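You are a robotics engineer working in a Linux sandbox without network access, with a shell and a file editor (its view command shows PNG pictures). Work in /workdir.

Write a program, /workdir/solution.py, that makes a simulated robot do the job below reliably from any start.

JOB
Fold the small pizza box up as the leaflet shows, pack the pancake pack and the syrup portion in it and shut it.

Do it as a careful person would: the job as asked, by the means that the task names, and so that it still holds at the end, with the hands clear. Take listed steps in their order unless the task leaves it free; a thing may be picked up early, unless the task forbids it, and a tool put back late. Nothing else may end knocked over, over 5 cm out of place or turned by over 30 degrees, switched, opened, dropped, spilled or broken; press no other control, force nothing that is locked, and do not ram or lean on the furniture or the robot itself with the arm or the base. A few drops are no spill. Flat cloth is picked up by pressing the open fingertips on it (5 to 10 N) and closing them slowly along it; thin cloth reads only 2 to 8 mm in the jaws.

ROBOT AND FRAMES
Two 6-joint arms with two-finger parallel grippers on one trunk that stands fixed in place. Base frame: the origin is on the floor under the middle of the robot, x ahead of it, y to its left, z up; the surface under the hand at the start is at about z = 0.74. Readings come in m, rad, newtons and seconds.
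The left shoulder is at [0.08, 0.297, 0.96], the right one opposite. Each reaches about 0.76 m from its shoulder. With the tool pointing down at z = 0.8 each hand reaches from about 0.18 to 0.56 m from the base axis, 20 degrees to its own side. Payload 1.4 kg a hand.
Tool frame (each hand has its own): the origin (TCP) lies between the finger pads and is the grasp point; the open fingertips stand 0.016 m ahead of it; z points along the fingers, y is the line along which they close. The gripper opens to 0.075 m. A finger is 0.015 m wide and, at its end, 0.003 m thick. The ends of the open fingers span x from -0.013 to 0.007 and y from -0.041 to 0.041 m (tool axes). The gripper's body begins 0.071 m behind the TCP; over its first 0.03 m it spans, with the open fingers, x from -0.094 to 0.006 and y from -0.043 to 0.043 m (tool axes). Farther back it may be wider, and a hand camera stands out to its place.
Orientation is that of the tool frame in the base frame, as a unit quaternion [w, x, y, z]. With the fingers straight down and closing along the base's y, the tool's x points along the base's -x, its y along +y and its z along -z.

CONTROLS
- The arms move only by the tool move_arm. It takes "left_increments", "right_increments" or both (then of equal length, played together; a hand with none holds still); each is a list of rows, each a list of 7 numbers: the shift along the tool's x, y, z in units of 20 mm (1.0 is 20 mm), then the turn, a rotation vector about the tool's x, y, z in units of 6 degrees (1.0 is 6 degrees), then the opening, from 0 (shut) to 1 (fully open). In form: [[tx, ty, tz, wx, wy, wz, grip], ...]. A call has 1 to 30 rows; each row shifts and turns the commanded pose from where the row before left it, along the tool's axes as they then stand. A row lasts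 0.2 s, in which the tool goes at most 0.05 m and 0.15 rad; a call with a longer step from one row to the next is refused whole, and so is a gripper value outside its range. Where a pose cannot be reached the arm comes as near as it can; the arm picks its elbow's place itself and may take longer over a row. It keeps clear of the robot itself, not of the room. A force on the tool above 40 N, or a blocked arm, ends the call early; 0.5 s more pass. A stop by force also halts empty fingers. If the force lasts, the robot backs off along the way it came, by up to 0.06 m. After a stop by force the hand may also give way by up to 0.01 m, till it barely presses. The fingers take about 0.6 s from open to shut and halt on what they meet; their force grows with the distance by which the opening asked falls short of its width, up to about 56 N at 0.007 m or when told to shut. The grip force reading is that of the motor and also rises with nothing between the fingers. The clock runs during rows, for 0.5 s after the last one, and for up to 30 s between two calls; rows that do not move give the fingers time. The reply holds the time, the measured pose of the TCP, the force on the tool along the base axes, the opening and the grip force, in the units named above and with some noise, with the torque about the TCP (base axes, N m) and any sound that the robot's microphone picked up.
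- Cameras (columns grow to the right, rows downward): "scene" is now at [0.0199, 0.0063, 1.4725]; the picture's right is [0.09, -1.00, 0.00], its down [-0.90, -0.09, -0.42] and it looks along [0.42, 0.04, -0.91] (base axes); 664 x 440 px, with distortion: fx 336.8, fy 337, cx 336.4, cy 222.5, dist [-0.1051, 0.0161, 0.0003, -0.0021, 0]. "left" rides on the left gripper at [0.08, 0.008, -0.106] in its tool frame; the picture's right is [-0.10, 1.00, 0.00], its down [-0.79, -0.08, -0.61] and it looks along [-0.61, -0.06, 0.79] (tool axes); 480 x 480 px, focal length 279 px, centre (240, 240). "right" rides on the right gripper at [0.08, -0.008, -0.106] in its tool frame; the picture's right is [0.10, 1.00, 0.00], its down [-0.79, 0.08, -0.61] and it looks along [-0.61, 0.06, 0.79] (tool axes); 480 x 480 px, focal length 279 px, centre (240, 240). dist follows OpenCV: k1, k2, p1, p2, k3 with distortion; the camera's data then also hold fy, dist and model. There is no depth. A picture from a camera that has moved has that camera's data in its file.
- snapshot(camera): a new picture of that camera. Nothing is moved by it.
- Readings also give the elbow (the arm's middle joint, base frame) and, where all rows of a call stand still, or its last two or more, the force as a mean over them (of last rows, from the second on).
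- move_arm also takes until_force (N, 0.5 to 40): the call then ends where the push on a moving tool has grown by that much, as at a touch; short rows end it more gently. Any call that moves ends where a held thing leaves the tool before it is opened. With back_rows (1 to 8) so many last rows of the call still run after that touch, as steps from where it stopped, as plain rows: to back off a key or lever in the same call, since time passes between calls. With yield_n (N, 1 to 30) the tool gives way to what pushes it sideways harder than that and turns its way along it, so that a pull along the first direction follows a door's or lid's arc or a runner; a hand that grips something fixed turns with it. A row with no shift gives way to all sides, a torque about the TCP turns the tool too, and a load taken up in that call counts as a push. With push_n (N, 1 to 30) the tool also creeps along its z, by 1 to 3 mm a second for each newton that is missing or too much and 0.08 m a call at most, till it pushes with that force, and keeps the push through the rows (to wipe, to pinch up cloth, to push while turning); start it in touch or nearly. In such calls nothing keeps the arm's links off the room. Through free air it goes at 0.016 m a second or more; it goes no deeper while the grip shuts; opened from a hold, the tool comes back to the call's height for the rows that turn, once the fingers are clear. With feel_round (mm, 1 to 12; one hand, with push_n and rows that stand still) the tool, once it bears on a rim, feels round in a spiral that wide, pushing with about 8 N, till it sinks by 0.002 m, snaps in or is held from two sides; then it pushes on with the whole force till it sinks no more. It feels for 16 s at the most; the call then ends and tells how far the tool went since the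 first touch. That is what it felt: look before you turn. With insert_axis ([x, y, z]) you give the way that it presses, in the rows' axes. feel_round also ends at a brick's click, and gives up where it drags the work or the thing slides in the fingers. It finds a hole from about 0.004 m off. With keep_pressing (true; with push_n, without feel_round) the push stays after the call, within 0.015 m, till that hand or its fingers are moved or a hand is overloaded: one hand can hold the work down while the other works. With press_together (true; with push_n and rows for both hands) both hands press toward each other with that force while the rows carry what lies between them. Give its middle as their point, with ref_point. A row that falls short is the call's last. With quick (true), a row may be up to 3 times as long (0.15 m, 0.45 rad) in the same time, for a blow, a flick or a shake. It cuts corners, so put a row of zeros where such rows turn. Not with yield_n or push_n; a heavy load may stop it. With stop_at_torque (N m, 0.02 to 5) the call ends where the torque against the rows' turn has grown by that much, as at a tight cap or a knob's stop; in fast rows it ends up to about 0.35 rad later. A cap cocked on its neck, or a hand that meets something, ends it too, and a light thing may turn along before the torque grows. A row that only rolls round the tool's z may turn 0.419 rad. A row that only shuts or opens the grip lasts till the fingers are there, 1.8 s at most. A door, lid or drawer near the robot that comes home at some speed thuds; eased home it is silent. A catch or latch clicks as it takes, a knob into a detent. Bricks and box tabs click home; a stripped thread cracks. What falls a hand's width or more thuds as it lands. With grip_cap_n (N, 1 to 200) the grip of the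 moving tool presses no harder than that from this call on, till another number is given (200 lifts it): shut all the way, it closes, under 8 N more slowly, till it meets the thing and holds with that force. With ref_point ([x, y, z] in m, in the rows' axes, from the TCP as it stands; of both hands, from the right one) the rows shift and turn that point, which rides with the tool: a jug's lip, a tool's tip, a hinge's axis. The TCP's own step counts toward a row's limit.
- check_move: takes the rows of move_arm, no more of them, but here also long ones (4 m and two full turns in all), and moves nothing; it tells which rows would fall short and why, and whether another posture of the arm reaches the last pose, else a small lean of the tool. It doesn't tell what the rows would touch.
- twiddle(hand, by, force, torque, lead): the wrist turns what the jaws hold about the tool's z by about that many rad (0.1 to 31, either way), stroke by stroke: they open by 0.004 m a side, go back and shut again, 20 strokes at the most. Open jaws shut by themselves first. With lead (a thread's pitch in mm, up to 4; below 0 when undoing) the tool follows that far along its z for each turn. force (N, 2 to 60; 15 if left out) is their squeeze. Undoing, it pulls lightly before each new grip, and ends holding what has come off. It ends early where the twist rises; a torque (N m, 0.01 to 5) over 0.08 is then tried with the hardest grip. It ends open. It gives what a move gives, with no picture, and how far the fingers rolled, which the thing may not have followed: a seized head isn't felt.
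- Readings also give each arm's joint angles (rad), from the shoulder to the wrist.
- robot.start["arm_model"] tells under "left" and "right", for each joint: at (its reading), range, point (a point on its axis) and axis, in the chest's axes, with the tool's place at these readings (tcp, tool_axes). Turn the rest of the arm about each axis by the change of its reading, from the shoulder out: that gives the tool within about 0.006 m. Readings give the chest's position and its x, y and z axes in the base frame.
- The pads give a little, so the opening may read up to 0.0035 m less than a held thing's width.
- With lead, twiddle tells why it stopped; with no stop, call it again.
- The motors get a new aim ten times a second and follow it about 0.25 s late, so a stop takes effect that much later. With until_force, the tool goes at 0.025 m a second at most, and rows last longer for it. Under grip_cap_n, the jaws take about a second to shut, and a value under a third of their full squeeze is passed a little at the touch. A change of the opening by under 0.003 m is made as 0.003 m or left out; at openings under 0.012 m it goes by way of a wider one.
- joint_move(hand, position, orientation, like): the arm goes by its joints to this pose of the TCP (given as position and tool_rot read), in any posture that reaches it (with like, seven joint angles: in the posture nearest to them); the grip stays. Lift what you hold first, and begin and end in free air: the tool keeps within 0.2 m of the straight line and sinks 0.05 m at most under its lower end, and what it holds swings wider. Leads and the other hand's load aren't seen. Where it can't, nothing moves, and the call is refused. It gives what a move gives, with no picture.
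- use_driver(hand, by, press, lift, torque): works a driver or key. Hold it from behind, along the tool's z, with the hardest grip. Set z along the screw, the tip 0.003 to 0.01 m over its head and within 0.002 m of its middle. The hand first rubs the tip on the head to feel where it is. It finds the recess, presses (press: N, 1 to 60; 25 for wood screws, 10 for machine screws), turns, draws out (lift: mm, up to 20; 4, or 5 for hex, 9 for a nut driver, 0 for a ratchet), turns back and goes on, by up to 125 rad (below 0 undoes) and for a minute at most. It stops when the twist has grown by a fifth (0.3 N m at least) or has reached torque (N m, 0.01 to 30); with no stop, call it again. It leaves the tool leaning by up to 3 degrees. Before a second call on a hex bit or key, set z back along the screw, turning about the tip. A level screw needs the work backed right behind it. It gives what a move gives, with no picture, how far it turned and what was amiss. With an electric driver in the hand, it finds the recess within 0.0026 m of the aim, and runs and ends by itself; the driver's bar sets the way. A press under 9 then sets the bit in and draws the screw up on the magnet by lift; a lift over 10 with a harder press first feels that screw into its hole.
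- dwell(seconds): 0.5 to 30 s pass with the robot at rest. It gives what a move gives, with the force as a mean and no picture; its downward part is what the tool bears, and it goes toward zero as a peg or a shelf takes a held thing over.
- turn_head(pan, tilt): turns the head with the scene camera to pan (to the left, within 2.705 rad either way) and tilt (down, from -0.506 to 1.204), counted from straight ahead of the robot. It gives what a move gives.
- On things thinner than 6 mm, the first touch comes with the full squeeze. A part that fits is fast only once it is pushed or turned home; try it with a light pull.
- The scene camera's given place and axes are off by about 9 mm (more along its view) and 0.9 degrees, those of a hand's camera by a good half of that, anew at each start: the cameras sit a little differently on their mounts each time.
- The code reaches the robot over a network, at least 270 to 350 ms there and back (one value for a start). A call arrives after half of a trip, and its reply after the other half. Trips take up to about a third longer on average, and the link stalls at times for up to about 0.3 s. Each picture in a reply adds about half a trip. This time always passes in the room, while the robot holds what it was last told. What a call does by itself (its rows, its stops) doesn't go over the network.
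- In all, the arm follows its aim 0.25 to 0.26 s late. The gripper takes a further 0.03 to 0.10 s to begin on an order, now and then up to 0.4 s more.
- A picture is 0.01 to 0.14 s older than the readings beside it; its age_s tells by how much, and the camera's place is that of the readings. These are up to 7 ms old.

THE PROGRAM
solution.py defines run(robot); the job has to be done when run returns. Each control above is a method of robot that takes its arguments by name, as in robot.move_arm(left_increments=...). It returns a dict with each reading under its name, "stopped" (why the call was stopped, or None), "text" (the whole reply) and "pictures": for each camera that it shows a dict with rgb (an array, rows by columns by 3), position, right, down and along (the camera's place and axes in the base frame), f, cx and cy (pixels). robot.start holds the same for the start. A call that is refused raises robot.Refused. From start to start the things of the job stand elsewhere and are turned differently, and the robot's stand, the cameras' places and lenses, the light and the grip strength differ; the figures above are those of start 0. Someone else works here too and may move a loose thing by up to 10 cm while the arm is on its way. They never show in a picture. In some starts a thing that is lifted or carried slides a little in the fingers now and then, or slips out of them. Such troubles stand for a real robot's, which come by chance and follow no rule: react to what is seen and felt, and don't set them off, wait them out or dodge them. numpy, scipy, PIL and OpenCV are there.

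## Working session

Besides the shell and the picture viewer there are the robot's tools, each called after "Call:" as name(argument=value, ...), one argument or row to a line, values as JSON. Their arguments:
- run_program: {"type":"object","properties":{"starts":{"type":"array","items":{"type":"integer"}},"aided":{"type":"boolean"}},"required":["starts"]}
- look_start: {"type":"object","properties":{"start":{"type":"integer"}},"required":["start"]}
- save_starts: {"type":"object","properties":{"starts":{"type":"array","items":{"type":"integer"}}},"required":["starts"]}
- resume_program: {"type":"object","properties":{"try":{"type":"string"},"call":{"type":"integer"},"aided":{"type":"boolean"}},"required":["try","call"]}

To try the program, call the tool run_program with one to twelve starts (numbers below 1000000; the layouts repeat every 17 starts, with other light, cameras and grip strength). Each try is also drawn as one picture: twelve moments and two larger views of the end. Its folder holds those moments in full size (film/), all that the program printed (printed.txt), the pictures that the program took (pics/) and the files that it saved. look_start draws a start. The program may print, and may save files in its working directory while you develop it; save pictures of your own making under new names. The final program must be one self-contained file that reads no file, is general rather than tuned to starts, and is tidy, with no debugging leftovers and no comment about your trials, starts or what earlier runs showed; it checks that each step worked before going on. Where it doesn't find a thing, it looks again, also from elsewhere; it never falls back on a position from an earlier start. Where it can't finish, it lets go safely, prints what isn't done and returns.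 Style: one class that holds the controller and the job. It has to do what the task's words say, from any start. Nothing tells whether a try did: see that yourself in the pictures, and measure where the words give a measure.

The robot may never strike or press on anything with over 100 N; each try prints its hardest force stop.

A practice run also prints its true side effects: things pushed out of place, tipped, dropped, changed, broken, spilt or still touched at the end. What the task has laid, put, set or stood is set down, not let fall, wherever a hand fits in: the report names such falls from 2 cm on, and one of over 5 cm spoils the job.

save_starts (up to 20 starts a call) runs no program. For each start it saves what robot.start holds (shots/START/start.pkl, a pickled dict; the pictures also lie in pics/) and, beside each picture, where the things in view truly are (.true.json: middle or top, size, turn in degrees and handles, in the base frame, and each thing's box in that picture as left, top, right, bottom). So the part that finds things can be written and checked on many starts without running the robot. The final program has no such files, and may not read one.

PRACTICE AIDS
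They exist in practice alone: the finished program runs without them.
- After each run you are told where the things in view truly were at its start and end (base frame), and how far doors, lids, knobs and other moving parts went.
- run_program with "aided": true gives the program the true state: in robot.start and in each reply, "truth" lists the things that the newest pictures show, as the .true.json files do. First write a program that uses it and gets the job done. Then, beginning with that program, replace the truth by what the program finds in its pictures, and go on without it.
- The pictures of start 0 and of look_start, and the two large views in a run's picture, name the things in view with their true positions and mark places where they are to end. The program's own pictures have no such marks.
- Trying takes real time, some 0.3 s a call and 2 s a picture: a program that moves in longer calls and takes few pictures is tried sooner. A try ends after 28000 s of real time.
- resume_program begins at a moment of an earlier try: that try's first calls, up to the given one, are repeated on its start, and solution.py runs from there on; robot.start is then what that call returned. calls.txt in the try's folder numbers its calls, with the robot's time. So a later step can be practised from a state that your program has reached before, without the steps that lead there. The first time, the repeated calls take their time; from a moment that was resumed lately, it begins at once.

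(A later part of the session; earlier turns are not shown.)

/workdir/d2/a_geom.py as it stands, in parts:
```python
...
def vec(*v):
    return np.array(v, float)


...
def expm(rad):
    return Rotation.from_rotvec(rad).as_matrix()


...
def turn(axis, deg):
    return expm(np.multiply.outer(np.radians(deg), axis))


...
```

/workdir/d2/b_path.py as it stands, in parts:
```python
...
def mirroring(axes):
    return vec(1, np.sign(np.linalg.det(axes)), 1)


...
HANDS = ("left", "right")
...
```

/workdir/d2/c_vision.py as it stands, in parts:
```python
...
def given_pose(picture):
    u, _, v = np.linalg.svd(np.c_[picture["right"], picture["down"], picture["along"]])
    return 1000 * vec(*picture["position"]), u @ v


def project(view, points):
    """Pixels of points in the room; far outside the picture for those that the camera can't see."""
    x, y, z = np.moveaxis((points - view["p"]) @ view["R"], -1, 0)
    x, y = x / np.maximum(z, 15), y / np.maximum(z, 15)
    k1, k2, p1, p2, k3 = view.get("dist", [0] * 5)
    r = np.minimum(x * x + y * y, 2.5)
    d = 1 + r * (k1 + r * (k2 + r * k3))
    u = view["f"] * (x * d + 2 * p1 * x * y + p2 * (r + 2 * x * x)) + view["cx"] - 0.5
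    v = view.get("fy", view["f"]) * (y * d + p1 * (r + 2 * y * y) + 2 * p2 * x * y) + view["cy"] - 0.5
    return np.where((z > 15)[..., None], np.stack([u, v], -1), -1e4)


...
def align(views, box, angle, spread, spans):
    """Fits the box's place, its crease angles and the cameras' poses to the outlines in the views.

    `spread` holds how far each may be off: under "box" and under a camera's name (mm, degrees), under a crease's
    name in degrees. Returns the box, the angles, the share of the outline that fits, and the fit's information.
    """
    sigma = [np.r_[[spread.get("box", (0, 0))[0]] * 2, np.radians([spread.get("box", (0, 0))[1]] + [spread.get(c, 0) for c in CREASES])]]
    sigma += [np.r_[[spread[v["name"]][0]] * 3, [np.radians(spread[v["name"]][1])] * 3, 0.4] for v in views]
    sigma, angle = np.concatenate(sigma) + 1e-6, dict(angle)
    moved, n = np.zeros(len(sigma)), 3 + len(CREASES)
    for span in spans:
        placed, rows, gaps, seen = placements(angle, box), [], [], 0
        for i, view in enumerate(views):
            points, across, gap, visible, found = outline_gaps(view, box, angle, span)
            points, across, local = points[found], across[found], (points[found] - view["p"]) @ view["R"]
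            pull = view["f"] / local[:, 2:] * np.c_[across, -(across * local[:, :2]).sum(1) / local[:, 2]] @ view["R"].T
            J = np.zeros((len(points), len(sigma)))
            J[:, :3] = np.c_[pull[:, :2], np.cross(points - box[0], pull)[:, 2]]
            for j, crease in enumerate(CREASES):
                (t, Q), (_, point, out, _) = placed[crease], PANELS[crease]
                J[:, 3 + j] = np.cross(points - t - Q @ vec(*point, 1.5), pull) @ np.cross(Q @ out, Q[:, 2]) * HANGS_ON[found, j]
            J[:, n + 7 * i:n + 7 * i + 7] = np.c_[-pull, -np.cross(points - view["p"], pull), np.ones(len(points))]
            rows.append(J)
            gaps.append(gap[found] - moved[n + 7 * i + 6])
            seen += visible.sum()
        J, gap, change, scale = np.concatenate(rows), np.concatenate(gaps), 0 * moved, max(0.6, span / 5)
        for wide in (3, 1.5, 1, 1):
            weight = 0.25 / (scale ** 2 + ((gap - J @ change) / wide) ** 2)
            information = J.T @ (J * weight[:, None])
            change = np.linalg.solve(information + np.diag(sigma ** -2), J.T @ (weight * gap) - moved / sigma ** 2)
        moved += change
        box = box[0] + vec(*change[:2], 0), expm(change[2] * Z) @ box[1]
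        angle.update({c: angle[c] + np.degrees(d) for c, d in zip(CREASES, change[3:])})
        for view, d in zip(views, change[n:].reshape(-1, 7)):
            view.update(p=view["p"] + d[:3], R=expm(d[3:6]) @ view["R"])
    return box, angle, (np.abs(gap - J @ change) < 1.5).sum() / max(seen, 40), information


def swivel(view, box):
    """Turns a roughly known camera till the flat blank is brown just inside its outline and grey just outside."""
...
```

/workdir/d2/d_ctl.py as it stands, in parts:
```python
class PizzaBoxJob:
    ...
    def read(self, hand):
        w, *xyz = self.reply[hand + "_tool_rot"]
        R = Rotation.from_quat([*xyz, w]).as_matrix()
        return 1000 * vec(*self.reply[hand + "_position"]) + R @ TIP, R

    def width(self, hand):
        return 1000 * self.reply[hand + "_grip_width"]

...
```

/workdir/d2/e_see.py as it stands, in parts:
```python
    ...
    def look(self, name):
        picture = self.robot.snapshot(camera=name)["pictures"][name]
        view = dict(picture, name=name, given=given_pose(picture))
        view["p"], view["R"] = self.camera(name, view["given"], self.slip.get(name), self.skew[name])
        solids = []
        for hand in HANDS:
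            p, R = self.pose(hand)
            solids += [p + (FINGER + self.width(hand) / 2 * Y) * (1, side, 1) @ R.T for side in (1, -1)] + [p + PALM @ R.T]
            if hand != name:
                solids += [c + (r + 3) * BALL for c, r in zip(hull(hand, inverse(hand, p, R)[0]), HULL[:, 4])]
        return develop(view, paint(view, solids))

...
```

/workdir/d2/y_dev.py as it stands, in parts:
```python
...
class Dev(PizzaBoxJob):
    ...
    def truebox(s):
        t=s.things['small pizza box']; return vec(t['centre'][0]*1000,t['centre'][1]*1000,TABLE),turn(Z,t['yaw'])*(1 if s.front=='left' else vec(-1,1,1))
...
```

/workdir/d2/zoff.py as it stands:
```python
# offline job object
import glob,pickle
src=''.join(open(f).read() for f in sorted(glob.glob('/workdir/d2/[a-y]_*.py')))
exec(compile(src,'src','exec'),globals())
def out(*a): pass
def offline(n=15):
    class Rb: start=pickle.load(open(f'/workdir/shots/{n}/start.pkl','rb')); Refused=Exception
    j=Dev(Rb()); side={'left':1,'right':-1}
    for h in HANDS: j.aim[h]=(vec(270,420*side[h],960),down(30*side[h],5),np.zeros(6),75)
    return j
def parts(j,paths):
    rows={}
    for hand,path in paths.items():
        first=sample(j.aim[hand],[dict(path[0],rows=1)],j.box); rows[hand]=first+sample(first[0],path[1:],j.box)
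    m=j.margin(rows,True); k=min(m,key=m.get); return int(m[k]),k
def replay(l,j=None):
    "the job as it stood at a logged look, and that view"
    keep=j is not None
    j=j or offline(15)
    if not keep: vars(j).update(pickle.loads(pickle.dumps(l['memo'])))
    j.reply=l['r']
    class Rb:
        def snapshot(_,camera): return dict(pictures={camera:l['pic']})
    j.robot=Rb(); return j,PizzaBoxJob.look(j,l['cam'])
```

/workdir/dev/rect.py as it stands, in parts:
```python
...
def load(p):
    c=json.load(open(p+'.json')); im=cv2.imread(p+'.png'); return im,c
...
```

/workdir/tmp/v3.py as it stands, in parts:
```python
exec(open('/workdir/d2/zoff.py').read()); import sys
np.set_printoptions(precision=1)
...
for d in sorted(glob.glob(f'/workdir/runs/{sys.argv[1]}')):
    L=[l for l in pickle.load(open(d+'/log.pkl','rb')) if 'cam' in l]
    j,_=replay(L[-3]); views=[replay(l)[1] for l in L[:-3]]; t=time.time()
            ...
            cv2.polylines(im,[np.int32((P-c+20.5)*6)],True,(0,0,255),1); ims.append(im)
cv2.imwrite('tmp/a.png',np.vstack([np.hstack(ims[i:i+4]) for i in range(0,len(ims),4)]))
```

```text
truly, parts that move: small pizza box right side turns from 90 (shut) to 0 (open) degrees: -0 at the start, -0 to -0 on the way, -0 at the end; small pizza box right back ear turns from 90 (shut) to 0 (open) degrees: 0 at the start, 0 to 0 on the way, 0 at the end; small pizza box right front ear turns from 90 (shut) to 0 (open) degrees: -0 at the start, -0 to -0 on the way, -0 at the end; small pizza box right lid wing turns from 90 (shut) to 0 (open) degrees: 0 at the start, 0 to 0 on the way, 0 at the end; small pizza box back wall turns from 90 (shut) to 0 (open) degrees: -0 at the start, -0 to -0 on the way, -0 at the end; small pizza box front wall turns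 from 90 (shut) to 0 (open) degrees: -0 at the start, -0 to -0 on the way, -0 at the end; small pizza box wall top turns from 90 (shut) to 0 (open) degrees: -0 at the start, -0 to -0 on the way, -0 at the end; small pizza box lid turns from 90 (shut) to 0 (open) degrees: 0 at the start, 0 to 0 on the way, 0 at the end

start 4: the program ran to its end; ended at 87 s after 43 calls; force stops 0; side effects: none; picture: runs/079_start4/film.png
truly, at the start (base frame, m): small pizza box middle [0.417, 0.071, 0.741], turned 166.0 degrees; pancake pack middle [0.368, 0.398, 0.751], turned -38.0 degrees; small pizza box inside top [0.416, 0.069, 0.743], turned 166.0 degrees; syrup portion middle [0.554, -0.381, 0.749], turned 137.0 degrees; small pizza box right front ear middle [0.341, 0.206, 0.741], turned to -0.0 degrees (shut 90.0, open 0.0); small pizza box front wall middle [0.444, 0.18, 0.741], turned to -0.0 degrees (shut 90.0, open 0.0); small pizza box wall top middle [0.451, 0.208, 0.741], turned to -0.0 degrees (shut 90.0, open 0.0); small pizza box right side middle [0.313, 0.097, 0.741], turned to -0.0 degrees (shut 90.0, open 0.0); small pizza box inner wall middle [0.458, 0.235, 0.741], turned to -0.0 degrees (shut 90.0, open 0.0); small pizza box left front ear middle [0.548, 0.154, 0.741], turned to -0.0 degrees (shut 90.0, open 0.0); small pizza box right back ear middle [0.286, -0.011, 0.741], turned to 0.0 degrees (shut 90.0, open 0.0); small pizza box lid flap middle [0.338, -0.241, 0.741], turned to 0.0 degrees (shut 90.0, open 0.0); small pizza box left side middle [0.521, 0.045, 0.741], turned to -0.0 degrees (shut 90.0, open 0.0); small pizza box back wall middle [0.389, -0.038, 0.741], turned to -0.0 degrees (shut 90.0, open 0.0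); small pizza box left back ear middle [0.493, -0.064, 0.741], turned to 0.0 degrees (shut 90.0, open 0.0); small pizza box lid middle [0.363, -0.142, 0.741], turned to 0.0 degrees (shut 90.0, open 0.0)
truly, at the end (base frame, m): small pizza box middle [0.417, 0.071, 0.741], turned 166.0 degrees; pancake pack middle [0.368, 0.398, 0.751], turned -38.0 degrees; small pizza box inside top [0.416, 0.069, 0.743], turned 166.0 degrees; syrup portion middle [0.554, -0.381, 0.749], turned 137.0 degrees; small pizza box lid flap middle [0.338, -0.241, 0.741], turned to 0.0 degrees (shut 90.0, open 0.0); small pizza box right front ear middle [0.341, 0.206, 0.741], turned to -0.0 degrees (shut 90.0, open 0.0); small pizza box inner wall middle [0.458, 0.235, 0.741], turned to -0.0 degrees (shut 90.0, open 0.0); small pizza box wall top middle [0.451, 0.208, 0.741], turned to -0.0 degrees (shut 90.0, open 0.0); small pizza box lid middle [0.363, -0.142, 0.741], turned to 0.0 degrees (shut 90.0, open 0.0); small pizza box right lid wing middle [0.269, -0.121, 0.741], turned to 0.0 degrees (shut 90.0, open 0.0); small pizza box front wall middle [0.444, 0.18, 0.741], turned to -0.0 degrees (shut 90.0, open 0.0); small pizza box left lid wing middle [0.456, -0.169, 0.741], turned to 0.0 degrees (shut 90.0, open 0.0); small pizza box right side middle [0.313, 0.097, 0.741], turned to -0.0 degrees (shut 90.0, open 0.0)
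truly, parts that move: small pizza box right front ear turns from 90 (shut) to 0 (open) degrees: -0 at the start, -0 to -0 on the way, -0 at the end; small pizza box front wall turns from 90 (shut) to 0 (open) degrees: -0 at the start, -0 to -0 on the way, -0 at the end; small pizza box wall top turns from 90 (shut) to 0 (open) degrees: -0 at the start, -0 to -0 on the way, -0 at the end; small pizza box right side turns from 90 (shut) to 0 (open) degrees: -0 at the start, -0 to -0 on the way, -0 at the end; small pizza box inner wall turns from 90 (shut) to 0 (open) degrees: -0 at the start, -0 to -0 on the way, -0 at the end; small pizza box left front ear turns from 90 (shut) to 0 (open) degrees: -0 at the start, -0 to -0 on the way, -0 at the end; small pizza box right back ear turns from 90 (shut) to 0 (open) degrees: 0 at the start, 0 to 0 on the way, 0 at the end; small pizza box lid flap turns from 90 (shut) to 0 (open) degrees: 0 at the start, 0 to 0 on the way, 0 at the end

start 5: the program ran to its end; ended at 94 s after 45 calls; force stops 0; side effects: none; picture: runs/079_start5/film.png
truly, at the start (base frame, m): small pizza box middle [0.366, 0.021, 0.741], turned 175.0 degrees; pancake pack middle [0.358, 0.383, 0.751], turned 145.0 degrees; small pizza box inside top [0.366, 0.019, 0.743], turned 175.0 degrees; syrup portion middle [0.565, -0.322, 0.749], turned 81.0 degrees; small pizza box right front ear middle [0.27, 0.142, 0.741], turned to -0.0 degrees (shut 90.0, open 0.0); small pizza box back wall middle [0.356, -0.091, 0.741], turned to -0.0 degrees (shut 90.0, open 0.0); small pizza box front wall middle [0.376, 0.133, 0.741], turned to -0.0 degrees (shut 90.0, open 0.0); small pizza box right back ear middle [0.25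, -0.081, 0.741], turned to 0.0 degrees (shut 90.0, open 0.0); small pizza box wall top middle [0.379, 0.161, 0.741], turned to -0.0 degrees (shut 90.0, open 0.0); small pizza box inner wall middle [0.381, 0.19, 0.741], turned to -0.0 degrees (shut 90.0, open 0.0); small pizza box lid middle [0.347, -0.198, 0.741], turned to 0.0 degrees (shut 90.0, open 0.0); small pizza box right lid wing middle [0.25, -0.192, 0.741], turned to 0.0 degrees (shut 90.0, open 0.0); small pizza box right side middle [0.26, 0.03, 0.741], turned to -0.0 degrees (shut 90.0, open 0.0); small pizza box left back ear middle [0.463, -0.1, 0.741], turned to 0.0 degrees (shut 90.0, open 0.0); small pizza box left lid wing middle [0.443, -0.209, 0.741], turned to 0.0 degrees (shut 90.0, open 0.0); small pizza box left front ear middle [0.483, 0.124, 0.741], turned to -0.0 degrees (shut 90.0, open 0.0)
truly, at the end (base frame, m): small pizza box middle [0.366, 0.021, 0.741], turned 175.0 degrees; pancake pack middle [0.358, 0.383, 0.751], turned 145.0 degrees; small pizza box inside top [0.366, 0.019, 0.743], turned 175.0 degrees; syrup portion middle [0.565, -0.322, 0.749], turned 81.0 degrees; small pizza box lid flap middle [0.338, -0.3, 0.741], turned to 0.0 degrees (shut 90.0, open 0.0); small pizza box right lid wing middle [0.25, -0.192, 0.741], turned to 0.0 degrees (shut 90.0, open 0.0); small pizza box lid middle [0.347, -0.198, 0.741], turned to 0.0 degrees (shut 90.0, open 0.0); small pizza box inner wall middle [0.381, 0.19, 0.741], turned to -0.0 degrees (shut 90.0, open 0.0); small pizza box left lid wing middle [0.443, -0.209, 0.741], turned to 0.0 degrees (shut 90.0, open 0.0); small pizza box right front ear middle [0.27, 0.142, 0.741], turned to -0.0 degrees (shut 90.0, open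 0.0); small pizza box wall top middle [0.379, 0.161, 0.741], turned to -0.0 degrees (shut 90.0, open 0.0); small pizza box front wall middle [0.376, 0.133, 0.741], turned to -0.0 degrees (shut 90.0, open 0.0); small pizza box right back ear middle [0.25, -0.081, 0.741], turned to 0.0 degrees (shut 90.0, open 0.0); small pizza box back wall middle [0.356, -0.091, 0.741], turned to -0.0 degrees (shut 90.0, open 0.0); small pizza box left front ear middle [0.483, 0.124, 0.741], turned to -0.0 degrees (shut 90.0, open 0.0); small pizza box left back ear middle [0.463, -0.1, 0.741], turned to 0.0 degrees (shut 90.0, open 0.0)
truly, parts that move: small pizza box right front ear turns from 90 (shut) to 0 (open) degrees: -0 at the start, -0 to -0 on the way, -0 at the end; small pizza box back wall turns from 90 (shut) to 0 (open) degrees: -0 at the start, -0 to -0 on the way, -0 at the end; small pizza box front wall turns from 90 (shut) to 0 (open) degrees: -0 at the start, -0 to -0 on the way, -0 at the end; small pizza box right back ear turns from 90 (shut) to 0 (open) degrees: 0 at the start, 0 to 0 on the way, 0 at the end; small pizza box wall top turns from 90 (shut) to 0 (open) degrees: -0 at the start, -0 to -0 on the way, -0 at the end; small pizza box inner wall turns from 90 (shut) to 0 (open) degrees: -0 at the start, -0 to -0 on the way, -0 at the end; small pizza box lid turns from 90 (shut) to 0 (open) degrees: 0 at the start, 0 to 0 on the way, 0 at the end; small pizza box right lid wing turns from 90 (shut) to 0 (open) degrees: 0 at the start, 0 to 0 on the way, 0 at the end

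start 6: the program ran to its end; ended at 86 s after 41 calls; force stops 0; side effects: none; picture: runs/079_start6/film.png
truly, at the start (base frame, m): small pizza box middle [0.505, 0.11, 0.741], turned 149.0 degrees; pancake pack middle [0.412, 0.475, 0.751], turned -28.0 degrees; small pizza box inside top [0.504, 0.108, 0.743], turned 149.0 degrees; syrup portion middle [0.363, -0.302, 0.749], turned 160.0 degrees; small pizza box right lid wing middle [0.307, -0.031, 0.741], turned to 0.0 degrees (shut 90.0, open 0.0); small pizza box lid middle [0.392, -0.078, 0.741], turned to 0.0 degrees (shut 90.0, open 0.0); small pizza box lid flap middle [0.339, -0.166, 0.741], turned to 0.0 degrees (shut 90.0, open 0.0); small pizza box left lid wing middle [0.473, -0.131, 0.741], turned to 0.0 degrees (shut 90.0, open 0.0); small pizza box right side middle [0.413, 0.165, 0.741], turned to -0.0 degrees (shut 90.0, open 0.0); small pizza box back wall middle [0.447, 0.014, 0.741], turned to -0.0 degrees (shut 90.0, open 0.0); small pizza box right back ear middle [0.356, 0.069, 0.741], turned to 0.0 degrees (shut 90.0, open 0.0); small pizza box right front ear middle [0.471, 0.261, 0.741], turned to -0.0 degrees (shut 90.0, open 0.0); small pizza box left back ear middle [0.539, -0.041, 0.741], turned to 0.0 degrees (shut 90.0, open 0.0); small pizza box front wall middle [0.563, 0.206, 0.741], turned to -0.0 degrees (shut 90.0, open 0.0); small pizza box wall top middle [0.577, 0.231, 0.741], turned to -0.0 degrees (shut 90.0, open 0.0); small pizza box inner wall middle [0.592, 0.255, 0.741], turned to -0.0 degrees (shut 90.0, open 0.0)
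truly, at the end (base frame, m): small pizza box middle [0.505, 0.11, 0.741], turned 149.0 degrees; pancake pack middle [0.412, 0.475, 0.751], turned -28.0 degrees; small pizza box inside top [0.504, 0.108, 0.743], turned 149.0 degrees; syrup portion middle [0.363, -0.302, 0.749], turned 160.0 degrees; small pizza box right front ear middle [0.471, 0.261, 0.741], turned to -0.0 degrees (shut 90.0, open 0.0); small pizza box lid flap middle [0.339, -0.166, 0.741], turned to 0.0 degrees (shut 90.0, open 0.0); small pizza box right side middle [0.413, 0.165, 0.741], turned to -0.0 degrees (shut 90.0, open 0.0); small pizza box left lid wing middle [0.473, -0.131, 0.741], turned to 0.0 degrees (shut 90.0, open 0.0); small pizza box right back ear middle [0.356, 0.069, 0.741], turned to 0.0 degrees (shut 90.0, open 0.0); small pizza box lid middle [0.392, -0.078, 0.741], turned to 0.0 degrees (shut 90.0, open 0.0); small pizza box wall top middle [0.577, 0.231, 0.741], turned to -0.0 degrees (shut 90.0, open 0.0); small pizza box front wall middle [0.563, 0.206, 0.741], turned to -0.0 degrees (shut 90.0, open 0.0); small pizza box inner wall middle [0.592, 0.255, 0.741], turned to -0.0 degrees (shut 90.0, open 0.0); small pizza box right lid wing middle [0.307, -0.031, 0.741], turned to 0.0 degrees (shut 90.0, open 0.0)
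truly, parts that move: small pizza box right lid wing turns from 90 (shut) to 0 (open) degrees: 0 at the start, 0 to 0 on the way, 0 at the end; small pizza box lid turns from 90 (shut) to 0 (open) degrees: 0 at the start, 0 to 0 on the way, 0 at the end; small pizza box lid flap turns from 90 (shut) to 0 (open) degrees: 0 at the start, 0 to 0 on the way, 0 at the end; small pizza box left lid wing turns from 90 (shut) to 0 (open) degrees: 0 at the start, 0 to 0 on the way, 0 at the end; small pizza box right side turns from 90 (shut) to 0 (open) degrees: -0 at the start, -0 to -0 on the way, -0 at the end; small pizza box back wall turns from 90 (shut) to 0 (open) degrees: -0 at the start, -0 to -0 on the way, -0 at the end; small pizza box right back ear turns from 90 (shut) to 0 (open) degrees: 0 at the start, 0 to 0 on the way, 0 at the end; small pizza box right front ear turns from 90 (shut) to 0 (open) degrees: -0 at the start, -0 to -0 on the way, -0 at the end

start 7: the program ran to its end; ended at 90 s after 43 calls; force stops 0; side effects: none; picture: runs/079_start7/film.png
truly, at the start (base frame, m): small pizza box middle [0.417, 0.09, 0.741], turned -170.0 degrees; pancake pack middle [0.457, 0.484, 0.751], turned -104.0 degrees; small pizza box inside top [0.417, 0.089, 0.743], turned -170.0 degrees; syrup portion middle [0.323, -0.257, 0.749], turned 85.0 degrees; small pizza box right back ear middle [0.331, -0.038, 0.741], turned to 0.0 degrees (shut 90.0, open 0.0); small pizza box right side middle [0.311, 0.072, 0.741], turned to -0.0 degrees (shut 90.0, open 0.0); small pizza box right lid wing middle [0.36, -0.146, 0.741], turned to 0.0 degrees (shut 90.0, open 0.0); small pizza box right front ear middle [0.292, 0.183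, 0.741], turned to -0.0 degrees (shut 90.0, open 0.0); small pizza box inner wall middle [0.388, 0.257, 0.741], turned to -0.0 degrees (shut 90.0, open 0.0); small pizza box wall top middle [0.393, 0.229, 0.741], turned to -0.0 degrees (shut 90.0, open 0.0); small pizza box back wall middle [0.436, -0.02, 0.741], turned to -0.0 degrees (shut 90.0, open 0.0); small pizza box front wall middle [0.398, 0.201, 0.741], turned to -0.0 degrees (shut 90.0, open 0.0); small pizza box lid middle [0.454, -0.126, 0.741], turned to 0.0 degrees (shut 90.0, open 0.0); small pizza box left front ear middle [0.503, 0.219, 0.741], turned to -0.0 degrees (shut 90.0, open 0.0); small pizza box left back ear middle [0.541, -0.002, 0.741], turned to 0.0 degrees (shut 90.0, open 0.0); small pizza box lid flap middle [0.472, -0.227, 0.741], turned to 0.0 degrees (shut 90.0, open 0.0)
truly, at the end (base frame, m): small pizza box middle [0.417, 0.09, 0.741], turned -170.0 degrees; pancake pack middle [0.457, 0.484, 0.751], turned -104.0 degrees; small pizza box inside top [0.417, 0.089, 0.743], turned -170.0 degrees; syrup portion middle [0.323, -0.257, 0.749], turned 85.0 degrees; small pizza box inner wall middle [0.388, 0.257, 0.741], turned to -0.0 degrees (shut 90.0, open 0.0); small pizza box wall top middle [0.393, 0.229, 0.741], turned to -0.0 degrees (shut 90.0, open 0.0); small pizza box right front ear middle [0.292, 0.183, 0.741], turned to -0.0 degrees (shut 90.0, open 0.0); small pizza box front wall middle [0.398, 0.201, 0.741], turned to -0.0 degrees (shut 90.0, open 0.0); small pizza box lid flap middle [0.472, -0.227, 0.741], turned to 0.0 degrees (shut 90.0, open 0.0); small pizza box right lid wing middle [0.36, -0.146, 0.741], turned to 0.0 degrees (shut 90.0, open 0.0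); small pizza box left front ear middle [0.503, 0.219, 0.741], turned to -0.0 degrees (shut 90.0, open 0.0); small pizza box right side middle [0.311, 0.072, 0.741], turned to -0.0 degrees (shut 90.0, open 0.0); small pizza box lid middle [0.454, -0.126, 0.741], turned to 0.0 degrees (shut 90.0, open 0.0)
truly, parts that move: small pizza box right back ear turns from 90 (shut) to 0 (open) degrees: 0 at the start, 0 to 0 on the way, 0 at the end; small pizza box right side turns from 90 (shut) to 0 (open) degrees: -0 at the start, -0 to -0 on the way, -0 at the end; small pizza box right lid wing turns from 90 (shut) to 0 (open) degrees: 0 at the start, 0 to 0 on the way, 0 at the end; small pizza box right front ear turns from 90 (shut) to 0 (open) degrees: -0 at the start, -0 to -0 on the way, -0 at the end; small pizza box inner wall turns from 90 (shut) to 0 (open) degrees: -0 at the start, -0 to -0 on the way, -0 at the end; small pizza box wall top turns from 90 (shut) to 0 (open) degrees: -0 at the start, -0 to -0 on the way, -0 at the end; small pizza box back wall turns from 90 (shut) to 0 (open) degrees: -0 at the start, -0 to -0 on the way, -0 at the end; small pizza box front wall turns from 90 (shut) to 0 (open) degrees: -0 at the start, -0 to -0 on the way, -0 at the end

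start 8: the program ran to its end; ended at 84 s after 43 calls; force stops 0; side effects: none; picture: runs/079_start8/film.png
truly, at the start (base frame, m): small pizza box middle [0.444, 0.025, 0.741], turned 173.0 degrees; pancake pack middle [0.466, 0.273, 0.751], turned 180.0 degrees; small pizza box inside top [0.444, 0.024, 0.743], turned 173.0 degrees; syrup portion middle [0.527, -0.366, 0.749], turned -149.0 degrees; small pizza box lid flap middle [0.404, -0.294, 0.741], turned to 0.0 degrees (shut 90.0, open 0.0); small pizza box right lid wing middle [0.32, -0.183, 0.741], turned to 0.0 degrees (shut 90.0, open 0.0); small pizza box lid middle [0.417, -0.192, 0.741], turned to 0.0 degrees (shut 90.0, open 0.0); small pizza box right front ear middle [0.352, 0.15, 0.741], turned to -0.0 degrees (shut 90.0, open 0.0); small pizza box inner wall middle [0.466, 0.194, 0.741], turned to -0.0 degrees (shut 90.0, open 0.0); small pizza box left lid wing middle [0.512, -0.208, 0.741], turned to 0.0 degrees (shut 90.0, open 0.0); small pizza box wall top middle [0.462, 0.165, 0.741], turned to -0.0 degrees (shut 90.0, open 0.0)
truly, at the end (base frame, m): small pizza box middle [0.444, 0.025, 0.741], turned 173.0 degrees; pancake pack middle [0.466, 0.273, 0.751], turned 180.0 degrees; small pizza box inside top [0.444, 0.024, 0.743], turned 173.0 degrees; syrup portion middle [0.527, -0.366, 0.749], turned -149.0 degrees; small pizza box lid flap middle [0.404, -0.294, 0.741], turned to 0.0 degrees (shut 90.0, open 0.0); small pizza box right lid wing middle [0.32, -0.183, 0.741], turned to 0.0 degrees (shut 90.0, open 0.0); small pizza box lid middle [0.417, -0.192, 0.741], turned to 0.0 degrees (shut 90.0, open 0.0); small pizza box right front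 ear middle [0.352, 0.15, 0.741], turned to -0.0 degrees (shut 90.0, open 0.0); small pizza box inner wall middle [0.466, 0.194, 0.741], turned to -0.0 degrees (shut 90.0, open 0.0); small pizza box left lid wing middle [0.512, -0.208, 0.741], turned to 0.0 degrees (shut 90.0, open 0.0); small pizza box wall top middle [0.462, 0.165, 0.741], turned to -0.0 degrees (shut 90.0, open 0.0); small pizza box front wall middle [0.458, 0.137, 0.741], turned to -0.0 degrees (shut 90.0, open 0.0); small pizza box right back ear middle [0.324, -0.072, 0.741], turned to 0.0 degrees (shut 90.0, open 0.0); small pizza box back wall middle [0.43, -0.086, 0.741], turned to -0.0 degrees (shut 90.0, open 0.0)
truly, parts that move: small pizza box lid flap turns from 90 (shut) to 0 (open) degrees: 0 at the start, 0 to 0 on the way, 0 at the end; small pizza box right lid wing turns from 90 (shut) to 0 (open) degrees: 0 at the start, 0 to 0 on the way, 0 at the end; small pizza box lid turns from 90 (shut) to 0 (open) degrees: 0 at the start, 0 to 0 on the way, 0 at the end; small pizza box right front ear turns from 90 (shut) to 0 (open) degrees: -0 at the start, -0 to -0 on the way, -0 at the end; small pizza box inner wall turns from 90 (shut) to 0 (open) degrees: -0 at the start, -0 to -0 on the way, -0 at the end; small pizza box left lid wing turns from 90 (shut) to 0 (open) degrees: 0 at the start, 0 to 0 on the way, 0 at the end; small pizza box wall top turns from 90 (shut) to 0 (open) degrees: -0 at the start, -0 to -0 on the way, -0 at the end; small pizza box front wall turns from 90 (shut) to 0 (open) degrees: -0 at the start, -0 to -0 on the way, -0 at the end

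start 9: the program ran to its end; ended at 86 s after 43 calls; force stops 0; side effects: none; picture: runs/079_start9/film.png
truly, at the start (base frame, m): small pizza box middle [0.468, 0.086, 0.741], turned 145.0 degrees; pancake pack middle [0.577, 0.355, 0.751], turned 29.0 degrees; small pizza box inside top [0.467, 0.085, 0.743], turned 145.0 degrees; syrup portion middle [0.444, -0.308, 0.749], turned 153.0 degrees; small pizza box lid middle [0.343, -0.093, 0.741], turned to -0.0 degrees (shut 90.0, open 0.0); small pizza box right lid wing middle [0.261, -0.041, 0.741], turned to 0.0 degrees (shut 90.0, open 0.0); small pizza box lid flap middle [0.284, -0.177, 0.741], turned to 0.0 degrees (shut 90.0, open 0.0); small pizza box left lid wing middle [0.42, -0.152, 0.741], turned to 0.0 degrees (shut 90.0, open 0.0); small pizza box back wall middle [0.404, -0.006, 0.741], turned to -0.0 degrees (shut 90.0, open 0.0); small pizza box right back ear middle [0.317, 0.056, 0.741], turned to 0.0 degrees (shut 90.0, open 0.0); small pizza box left back ear middle [0.492, -0.067, 0.741], turned to 0.0 degrees (shut 90.0, open 0.0); small pizza box right side middle [0.381, 0.148, 0.741], turned to -0.0 degrees (shut 90.0, open 0.0); small pizza box left side middle [0.556, 0.025, 0.741], turned to -0.0 degrees (shut 90.0, open 0.0); small pizza box right front ear middle [0.445, 0.24, 0.741], turned to -0.0 degrees (shut 90.0, open 0.0); small pizza box front wall middle [0.533, 0.178, 0.741], turned to -0.0 degrees (shut 90.0, open 0.0); small pizza box left front ear middle [0.621, 0.117, 0.741], turned to -0.0 degrees (shut 90.0, open 0.0)
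truly, at the end (base frame, m): small pizza box middle [0.468, 0.086, 0.741], turned 145.0 degrees; pancake pack middle [0.577, 0.355, 0.751], turned 29.0 degrees; small pizza box inside top [0.467, 0.085, 0.743], turned 145.0 degrees; syrup portion middle [0.444, -0.308, 0.749], turned 153.0 degrees; small pizza box lid flap middle [0.284, -0.177, 0.741], turned to 0.0 degrees (shut 90.0, open 0.0); small pizza box right front ear middle [0.445, 0.24, 0.741], turned to -0.0 degrees (shut 90.0, open 0.0); small pizza box right side middle [0.381, 0.148, 0.741], turned to -0.0 degrees (shut 90.0, open 0.0); small pizza box left lid wing middle [0.42, -0.152, 0.741], turned to 0.0 degrees (shut 90.0, open 0.0); small pizza box lid middle [0.343, -0.093, 0.741], turned to -0.0 degrees (shut 90.0, open 0.0); small pizza box inner wall middle [0.566, 0.225, 0.741], turned to -0.0 degrees (shut 90.0, open 0.0); small pizza box wall top middle [0.549, 0.202, 0.741], turned to -0.0 degrees (shut 90.0, open 0.0); small pizza box front wall middle [0.533, 0.178, 0.741], turned to -0.0 degrees (shut 90.0, open 0.0); small pizza box right back ear middle [0.317, 0.056, 0.741], turned to 0.0 degrees (shut 90.0, open 0.0); small pizza box right lid wing middle [0.261, -0.041, 0.741], turned to 0.0 degrees (shut 90.0, open 0.0)
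truly, parts that move: small pizza box lid turns from 90 (shut) to 0 (open) degrees: -0 at the start, -0 to -0 on the way, -0 at the end; small pizza box right lid wing turns from 90 (shut) to 0 (open) degrees: 0 at the start, 0 to 0 on the way, 0 at the end; small pizza box lid flap turns from 90 (shut) to 0 (open) degrees: 0 at the start, 0 to 0 on the way, 0 at the end; small pizza box left lid wing turns from 90 (shut) to 0 (open) degrees: 0 at the start, 0 to 0 on the way, 0 at the end; small pizza box back wall turns from 90 (shut) to 0 (open) degrees: -0 at the start, -0 to -0 on the way, -0 at the end; small pizza box right back ear turns from 90 (shut) to 0 (open) degrees: 0 at the start, 0 to 0 on the way, 0 at the end; small pizza box left back ear turns from 90 (shut) to 0 (open) degrees: 0 at the start, 0 to 0 on the way, 0 at the end; small pizza box right side turns from 90 (shut) to 0 (open) degrees: -0 at the start, -0 to -0 on the way, -0 at the end

start 10: the program ran to its end; ended at 90 s after 43 calls; force stops 0; side effects: none; picture: runs/079_start10/film.png
truly, at the start (base frame, m): small pizza box middle [0.443, 0.169, 0.741], turned 154.0 degrees; pancake pack middle [0.477, 0.473, 0.751], turned 40.0 degrees; small pizza box inside top [0.442, 0.168, 0.743], turned 154.0 degrees; syrup portion middle [0.381, -0.21, 0.749], turned 176.0 degrees; small pizza box right lid wing middle [0.259, 0.01, 0.741], turned to 0.0 degrees (shut 90.0, open 0.0); small pizza box lid middle [0.348, -0.028, 0.741], turned to 0.0 degrees (shut 90.0, open 0.0); small pizza box lid flap middle [0.304, -0.121, 0.741], turned to 0.0 degrees (shut 90.0, open 0.0); small pizza box right back ear middle [0.298, 0.115, 0.741], turned to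 0.0 degrees (shut 90.0, open 0.0); small pizza box back wall middle [0.394, 0.068, 0.741], turned to -0.0 degrees (shut 90.0, open 0.0); small pizza box left lid wing middle [0.434, -0.073, 0.741], turned to 0.0 degrees (shut 90.0, open 0.0); small pizza box left back ear middle [0.491, 0.022, 0.741], turned to 0.0 degrees (shut 90.0, open 0.0); small pizza box right side middle [0.346, 0.216, 0.741], turned to -0.0 degrees (shut 90.0, open 0.0); small pizza box left side middle [0.539, 0.123, 0.741], turned to -0.0 degrees (shut 90.0, open 0.0); small pizza box right front ear middle [0.395, 0.317, 0.741], turned to -0.0 degrees (shut 90.0, open 0.0); small pizza box front wall middle [0.491, 0.271, 0.741], turned to -0.0 degrees (shut 90.0, open 0.0); small pizza box inner wall middle [0.516, 0.322, 0.741], turned to -0.0 degrees (shut 90.0, open 0.0)
truly, at the end (base frame, m): small pizza box middle [0.443, 0.169, 0.741], turned 154.0 degrees; pancake pack middle [0.477, 0.473, 0.751], turned 40.0 degrees; small pizza box inside top [0.442, 0.168, 0.743], turned 154.0 degrees; syrup portion middle [0.381, -0.21, 0.749], turned 176.0 degrees; small pizza box right front ear middle [0.395, 0.317, 0.741], turned to -0.0 degrees (shut 90.0, open 0.0); small pizza box right side middle [0.346, 0.216, 0.741], turned to -0.0 degrees (shut 90.0, open 0.0); small pizza box wall top middle [0.504, 0.297, 0.741], turned to -0.0 degrees (shut 90.0, open 0.0); small pizza box inner wall middle [0.516, 0.322, 0.741], turned to -0.0 degrees (shut 90.0, open 0.0); small pizza box front wall middle [0.491, 0.271, 0.741], turned to -0.0 degrees (shut 90.0, open 0.0); small pizza box right back ear middle [0.298, 0.115, 0.741], turned to 0.0 degrees (shut 90.0, open 0.0); small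 pizza box lid flap middle [0.304, -0.121, 0.741], turned to 0.0 degrees (shut 90.0, open 0.0); small pizza box back wall middle [0.394, 0.068, 0.741], turned to -0.0 degrees (shut 90.0, open 0.0); small pizza box left front ear middle [0.588, 0.225, 0.741], turned to -0.0 degrees (shut 90.0, open 0.0)
truly, parts that move: small pizza box right lid wing turns from 90 (shut) to 0 (open) degrees: 0 at the start, 0 to 0 on the way, 0 at the end; small pizza box lid turns from 90 (shut) to 0 (open) degrees: 0 at the start, 0 to 0 on the way, 0 at the end; small pizza box lid flap turns from 90 (shut) to 0 (open) degrees: 0 at the start, 0 to 0 on the way, 0 at the end; small pizza box right back ear turns from 90 (shut) to 0 (open) degrees: 0 at the start, 0 to 0 on the way, 0 at the end; small pizza box back wall turns from 90 (shut) to 0 (open) degrees: -0 at the start, -0 to -0 on the way, -0 at the end; small pizza box left lid wing turns from 90 (shut) to 0 (open) degrees: 0 at the start, 0 to 0 on the way, 0 at the end; small pizza box left back ear turns from 90 (shut) to 0 (open) degrees: 0 at the start, 0 to 0 on the way, 0 at the end; small pizza box right side turns from 90 (shut) to 0 (open) degrees: -0 at the start, -0 to -0 on the way, -0 at the end

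start 13: the program ran to its end; ended at 82 s after 39 calls; force stops 0; side effects: none; picture: runs/079_start13/film.png
truly, at the start (base frame, m): small pizza box middle [0.348, 0.101, 0.741], turned 149.0 degrees; pancake pack middle [0.473, 0.426, 0.751], turned -148.0 degrees; small pizza box inside top [0.347, 0.099, 0.743], turned 149.0 degrees; syrup portion middle [0.408, -0.344, 0.749], turned -165.0 degrees; small pizza box lid flap middle [0.181, -0.174, 0.741], turned to 0.0 degrees (shut 90.0, open 0.0); small pizza box left lid wing middle [0.315, -0.14, 0.741], turned to 0.0 degrees (shut 90.0, open 0.0); small pizza box right front ear middle [0.315, 0.252, 0.741], turned to -0.0 degrees (shut 90.0, open 0.0); small pizza box lid middle [0.234, -0.087, 0.741], turned to 0.0 degrees (shut 90.0, open 0.0); small pizza box inner wall middle [0.436, 0.246, 0.741], turned to -0.0 degrees (shut 90.0, open 0.0); small pizza box wall top middle [0.421, 0.221, 0.741], turned to -0.0 degrees (shut 90.0, open 0.0); small pizza box left back ear middle [0.381, -0.05, 0.741], turned to 0.0 degrees (shut 90.0, open 0.0); small pizza box front wall middle [0.406, 0.197, 0.741], turned to -0.0 degrees (shut 90.0, open 0.0)
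truly, at the end (base frame, m): small pizza box middle [0.348, 0.101, 0.741], turned 149.0 degrees; pancake pack middle [0.473, 0.426, 0.751], turned -148.0 degrees; small pizza box inside top [0.347, 0.099, 0.743], turned 149.0 degrees; syrup portion middle [0.408, -0.344, 0.749], turned -165.0 degrees; small pizza box right front ear middle [0.315, 0.252, 0.741], turned to -0.0 degrees (shut 90.0, open 0.0); small pizza box inner wall middle [0.436, 0.246, 0.741], turned to -0.0 degrees (shut 90.0, open 0.0); small pizza box wall top middle [0.421, 0.221, 0.741], turned to -0.0 degrees (shut 90.0, open 0.0); small pizza box front wall middle [0.406, 0.197, 0.741], turned to -0.0 degrees (shut 90.0, open 0.0); small pizza box right side middle [0.256, 0.156, 0.741], turned to 0.0 degrees (shut 90.0, open 0.0); small pizza box lid flap middle [0.181, -0.174, 0.741], turned to 0.0 degrees (shut 90.0, open 0.0); small pizza box left lid wing middle [0.315, -0.14, 0.741], turned to 0.0 degrees (shut 90.0, open 0.0); small pizza box lid middle [0.234, -0.087, 0.741], turned to 0.0 degrees (shut 90.0, open 0.0); small pizza box left front ear middle [0.498, 0.141, 0.741], turned to -0.0 degrees (shut 90.0, open 0.0); small pizza box right back ear middle [0.198, 0.061, 0.741], turned to 0.0 degrees (shut 90.0, open 0.0)
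truly, parts that move: small pizza box lid flap turns from 90 (shut) to 0 (open) degrees: 0 at the start, 0 to 0 on the way, 0 at the end; small pizza box left lid wing turns from 90 (shut) to 0 (open) degrees: 0 at the start, 0 to 0 on the way, 0 at the end; small pizza box right front ear turns from 90 (shut) to 0 (open) degrees: -0 at the start, -0 to -0 on the way, -0 at the end; small pizza box lid turns from 90 (shut) to 0 (open) degrees: 0 at the start, 0 to 0 on the way, 0 at the end; small pizza box inner wall turns from 90 (shut) to 0 (open) degrees: -0 at the start, -0 to -0 on the way, -0 at the end; small pizza box wall top turns from 90 (shut) to 0 (open) degrees: -0 at the start, -0 to -0 on the way, -0 at the end; small pizza box left back ear turns from 90 (shut) to 0 (open) degrees: 0 at the start, 0 to 0 on the way, 0 at the end; small pizza box front wall turns from 90 (shut) to 0 (open) degrees: -0 at the start, -0 to -0 on the way, -0 at the end

start 16: the program ran to its end; ended at 88 s after 43 calls; force stops 0; side effects: none; picture: runs/079_start16/film.png
truly, at the start (base frame, m): small pizza box middle [0.512, 0.012, 0.741], turned 151.0 degrees; pancake pack middle [0.557, 0.365, 0.751], turned 176.0 degrees; small pizza box inside top [0.511, 0.01, 0.743], turned 151.0 degrees; syrup portion middle [0.565, -0.329, 0.749], turned -49.0 degrees; small pizza box right lid wing middle [0.32, -0.137, 0.741], turned to 0.0 degrees (shut 90.0, open 0.0); small pizza box right back ear middle [0.364, -0.035, 0.741], turned to 0.0 degrees (shut 90.0, open 0.0); small pizza box lid middle [0.406, -0.181, 0.741], turned to 0.0 degrees (shut 90.0, open 0.0); small pizza box back wall middle [0.458, -0.087, 0.741], turned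 to -0.0 degrees (shut 90.0, open 0.0); small pizza box lid flap middle [0.357, -0.27, 0.741], turned to 0.0 degrees (shut 90.0, open 0.0); small pizza box left lid wing middle [0.49, -0.23, 0.741], turned to 0.0 degrees (shut 90.0, open 0.0); small pizza box right side middle [0.418, 0.063, 0.741], turned to -0.0 degrees (shut 90.0, open 0.0); small pizza box left back ear middle [0.552, -0.138, 0.741], turned to 0.0 degrees (shut 90.0, open 0.0); small pizza box left side middle [0.606, -0.04, 0.741], turned to -0.0 degrees (shut 90.0, open 0.0); small pizza box right front ear middle [0.472, 0.162, 0.741], turned to -0.0 degrees (shut 90.0, open 0.0); small pizza box front wall middle [0.566, 0.11, 0.741], turned to -0.0 degrees (shut 90.0, open 0.0); small pizza box wall top middle [0.58, 0.135, 0.741], turned to -0.0 degrees (shut 90.0, open 0.0)
truly, at the end (base frame, m): small pizza box middle [0.512, 0.012, 0.741], turned 151.0 degrees; pancake pack middle [0.557, 0.365, 0.751], turned 176.0 degrees; small pizza box inside top [0.511, 0.01, 0.743], turned 151.0 degrees; syrup portion middle [0.565, -0.329, 0.749], turned -49.0 degrees; small pizza box lid flap middle [0.357, -0.27, 0.741], turned to 0.0 degrees (shut 90.0, open 0.0); small pizza box lid middle [0.406, -0.181, 0.741], turned to 0.0 degrees (shut 90.0, open 0.0); small pizza box right lid wing middle [0.32, -0.137, 0.741], turned to 0.0 degrees (shut 90.0, open 0.0); small pizza box left lid wing middle [0.49, -0.23, 0.741], turned to 0.0 degrees (shut 90.0, open 0.0); small pizza box right front ear middle [0.472, 0.162, 0.741], turned to -0.0 degrees (shut 90.0, open 0.0)
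truly, parts that move: small pizza box right lid wing turns from 90 (shut) to 0 (open) degrees: 0 at the start, 0 to 0 on the way, 0 at the end; small pizza box right back ear turns from 90 (shut) to 0 (open) degrees: 0 at the start, 0 to 0 on the way, 0 at the end; small pizza box lid turns from 90 (shut) to 0 (open) degrees: 0 at the start, 0 to 0 on the way, 0 at the end; small pizza box back wall turns from 90 (shut) to 0 (open) degrees: -0 at the start, -0 to -0 on the way, -0 at the end; small pizza box lid flap turns from 90 (shut) to 0 (open) degrees: 0 at the start, 0 to 0 on the way, 0 at the end; small pizza box left lid wing turns from 90 (shut) to 0 (open) degrees: 0 at the start, 0 to 0 on the way, 0 at the end; small pizza box right side turns from 90 (shut) to 0 (open) degrees: -0 at the start, -0 to -0 on the way, -0 at the end; small pizza box left back ear turns from 90 (shut) to 0 (open) degrees: 0 at the start, 0 to 0 on the way, 0 at the end
```

```bash
cd /workdir; tail -qn5 runs/079_start1/out.txt; python3 - <<'E'
s=open('/workdir/d2/c_vision.py').read()
s=s.replace('''[np.radians(spread[v["name"]][1])] * 3, 0.4] for v''','''[np.radians(spread[v["name"]][1])] * 3, spread.get("zoom", 0), 0.4] for v''')
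s=s.replace('''J[:, n + 7 * i:n + 7 * i + 7] = np.c_[-pull, -np.cross(points - view["p"], pull), np.ones(len(points))]''','''zoom = view["f"] * (across * local[:, :2]).sum(1) / local[:, 2]
            J[:, n + 8 * i:n + 8 * i + 8] = np.c_[-pull, -np.cross(points - view["p"], pull), zoom, np.ones(len(points))]''')
s=s.replace('moved[n + 7 * i + 6]','moved[n + 8 * i + 7]').replace('reshape(-1, 7)','reshape(-1, 8)')
s=s.replace('''R=expm(d[3:6]) @ view["R"])''','''R=expm(d[3:6]) @ view["R"], zoom=view["zoom"] + d[6])''')
s=s.replace('''    u = view["f"] *''','''    x, y = x * (1 + view["zoom"]), y * (1 + view["zoom"])
    u = view["f"] *''') if 0 else s
s=s.replace('''    u = view["f"] * (x''','''    u = (1 + view["zoom"]) * view["f"] * (x''').replace('''    v = view.get("fy"''','''    v = (1 + view["zoom"]) * view.get("fy"''')
open('/workdir/d2/c_vision.py','w').write(s)
s=open('/workdir/d2/e_see.py').read()
s=s.replace('given=given_pose(picture))','given=given_pose(picture), zoom=0)')
open('/workdir/d2/e_see.py','w').write(s)
E
cat > tmp/v4.py <<'E'
exec(open('/workdir/d2/zoff.py').read()); import sys
np.set_printoptions(precision=1); D={}
for d in sorted(glob.glob('/workdir/runs/07[89]*')):
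    L=[l for l in pickle.load(open(d+'/log.pkl','rb')) if 'cam' in l]
    j,_=replay(L[-1]); views=[replay(l)[1] for l in L[:-3]]; n=int(d.split('start')[1])
    c=lambda k:1000*vec(*j.things[k]['centre'][:2]); y=c('lid flap')-c('inner wall'); T=j.truebox()
    yaw=np.degrees(np.arctan2(y[1],y[0]))-90; box=T[0],turn(Z,yaw)*mirroring(T[1])[[1,0,2]]
    S=[]; z={k:[] for k in('scene',*HANDS)}
    for v in views:
        if v['name']!='scene': swivel(v,box)
        align([v],box,j.angle,{v['name']:(25,8)},(20,14,10,7,5,3) if v['name']!='scene' else (8,6,4,3))
        *_,share,H=align([v],box,j.angle,{v['name']:(25,8),'zoom':.03},(4,3,2,2))
        C=np.linalg.inv(H[-8:,-8:]+np.diag(vec(*[100]*3,1,1,1,1,.4)**-2))[:7,:7]
        if share>.6: S.append(dict(name=v['name'],given=v['given'],p=v['p'],R=v['R'],zoom=v['zoom'],C=C,share=share)); z[v['name']].append((v['zoom'],C[6,6]))
    bright={h:np.percentile([v['light'] for v in views if v['name']==h],85,axis=0) for h in HANDS}
    D[n]=dict(S=S,box=box,mount=j.mount,bright=bright,w={h:j.width(h) for h in HANDS})
    f=lambda a:(np.average(np.array(a)[:,0],weights=1/np.array(a)[:,1])*100,100*(1/np.array(a)[:,1]).sum()**-.5)
    print(n,len(views),len(S),'share %.2f'%np.mean([s['share'] for s in S]),*['%s %.1f+-%.1f'%(k,*f(a)) for k,a in z.items() if a])
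pickle.dump(D,open('tmp/cal3.pkl','wb'))
E
python3 tmp/v4.py
```

```text
box[297 -9] y-164  [292 -16 740] [186 0 740] [581 43 869] ['stopped', 'text', 'taken', 'truth', 'pictures']
travel[17] l[48 47 71] e[-44 28 -37] F[1 0 0] w75/0 r[10 -11 -24] | box[297 -9] y-164  [('left hand out of reach, a', "row 6 (row 6: the arm would meet the robot's body; short by 0.008 m an")] 
travel[20] l[61 41 87] e[-31 22 -21] F[0 1 0] w75/0 r[7 -11 -18] | box[297 -9] y-164  [('left hand out of reach, a', "row 3 (row 3: the arm would meet the robot's body; short by 0.003 m an")] 
UNFINISHED the way is blocked
END robot 43 s, real 44 s, cpu 7 s, calls 20
11 18 18 share 0.99 scene 0.2+-4.1 left 0.1+-0.4 right 0.5+-0.4
15 19 19 share 1.00 scene 0.0+-4.6 left 0.0+-0.6 right -0.0+-0.4
2 16 16 share 0.99 scene 0.1+-6.1 left 0.1+-0.3 right -0.4+-0.3
0 18 18 share 0.99 scene 0.4+-3.9 left 0.5+-0.6 right -0.3+-0.3Traceback (most recent call last):
  File "/workdir/tmp/v4.py", line 15, in <module>
    bright={h:np.percentile([v['light'] for v in views if v['name']==h],85,axis=0) for h in HANDS}
              ~~~~~~~~~~~~~^^^^^^^^^^^^^^^^^^^^^^^^^^^^^^^^^^^^^^^^^^^^^^^^^^^^^^^
    return _quantile_unchecked(
        a, q, axis, out, overwrite_input, method, keepdims, weights)
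    return _ureduce(a,
                    func=_quantile_ureduce_func,
    ...<5 lines>...
                    overwrite_input=overwrite_input,
                    method=method)
    r = func(a, **kwargs)
    result = _quantile(arr,
                       quantiles=q,
    ...<2 lines>...
                       out=out,
                       weights=wgt)
    slices_having_nans = np.isnan(arr[-1, ...])
                                  ~~~^^^^^^^^^
IndexError: index -1 is out of bounds for axis 0 with size 0
```

```bash
cd /workdir; python3 - <<'E'
s=open('/workdir/d2/c_vision.py').read()
s=s.replace('''spread.get("zoom", 0), 0.4]''','''0.4]')'''[:-2])
s=s.replace('''zoom = view["f"] * (across * local[:, :2]).sum(1) / local[:, 2]
            J[:, n + 8 * i:n + 8 * i + 8] = np.c_[-pull, -np.cross(points - view["p"], pull), zoom, np.ones(len(points))]''','''J[:, n + 7 * i:n + 7 * i + 7] = np.c_[-pull, -np.cross(points - view["p"], pull), np.ones(len(points))]''')
s=s.replace('moved[n + 8 * i + 7]','moved[n + 7 * i + 6]').replace('reshape(-1, 8)','reshape(-1, 7)').replace(', zoom=view["zoom"] + d[6])',')').replace('(1 + view["zoom"]) * ','')
open('/workdir/d2/c_vision.py','w').write(s)
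s=open('/workdir/d2/e_see.py').read()
s=s.replace(', zoom=0)',')')
open('/workdir/d2/e_see.py','w').write(s)
E
cat > tmp/v4.py <<'E'
exec(open('/workdir/d2/zoff.py').read()); import sys
np.set_printoptions(precision=1); D={}; ims=[]
for d in sorted(glob.glob('/workdir/runs/07[89]*')):
    n=int(d.split('start')[1])
    if n==1: continue
    L=[l for l in pickle.load(open(d+'/log.pkl','rb')) if 'cam' in l]
    j,_=replay(L[-1]); views=[replay(l)[1] for l in L[:-3]]
    c=lambda k:1000*vec(*j.things[k]['centre'][:2]); y=c('lid flap')-c('inner wall'); T=j.truebox()
    yaw=np.degrees(np.arctan2(y[1],y[0]))-90; box=T[0],turn(Z,yaw)*mirroring(T[1])[[1,0,2]]
    S=[]
    for v in views:
        if v['name']!='scene': swivel(v,box)
        align([v],box,j.angle,{v['name']:(25,8)},(20,14,10,7,5,3) if v['name']!='scene' else (8,6,4,3))
        *_,share,H=align([v],box,j.angle,{v['name']:(25,8)},(4,3,2,2))
        C=np.linalg.inv(H[-7:,-7:]+np.diag(vec(*[100]*3,1,1,1,.4)**-2))[:6,:6]
        if share>.6: S.append(dict(name=v['name'],given=v['given'],p=v['p'],R=v['R'],C=C,share=share))
    bright={h:np.percentile([v['light'] for v in views if v['name']==h],80,axis=0) for h in HANDS}
    D[n]=dict(S=S,box=box,mount=j.mount,bright=bright,w={h:j.width(h) for h in HANDS})
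    print(n,len(views),len(S),'%.2f'%np.min([s['share'] for s in S]),end=' | ')
    if len(ims)<8: ims+=[np.uint8(np.exp(bright[h][160:400,100:400])) for h in HANDS]
print(np.sqrt(np.diag(S[3]['C']))*[1,1,1,57,57,57])
pickle.dump(D,open('tmp/cal3.pkl','wb'))
cv2.imwrite('tmp/a.png',np.vstack([np.hstack(ims[i:i+4]) for i in (0,4)]))
E
python3 tmp/v4.py 2>&1 | tail -5
```

```text
11 18 18 0.97 | 15 19 19 0.98 | 2 16 16 0.97 | 0 18 18 0.95 | 10 18 18 0.98 | 13 16 16 0.88 | 16 18 18 0.95 | 3 15 15 0.99 | 4 18 18 0.99 | 5 19 19 0.97 | 6 17 17 0.96 | 7 18 18 0.98 | 8 18 18 0.97 | 9 18 18 0.96 | [1.2 1.8 1.2 0.2 0.2 0.3]
```

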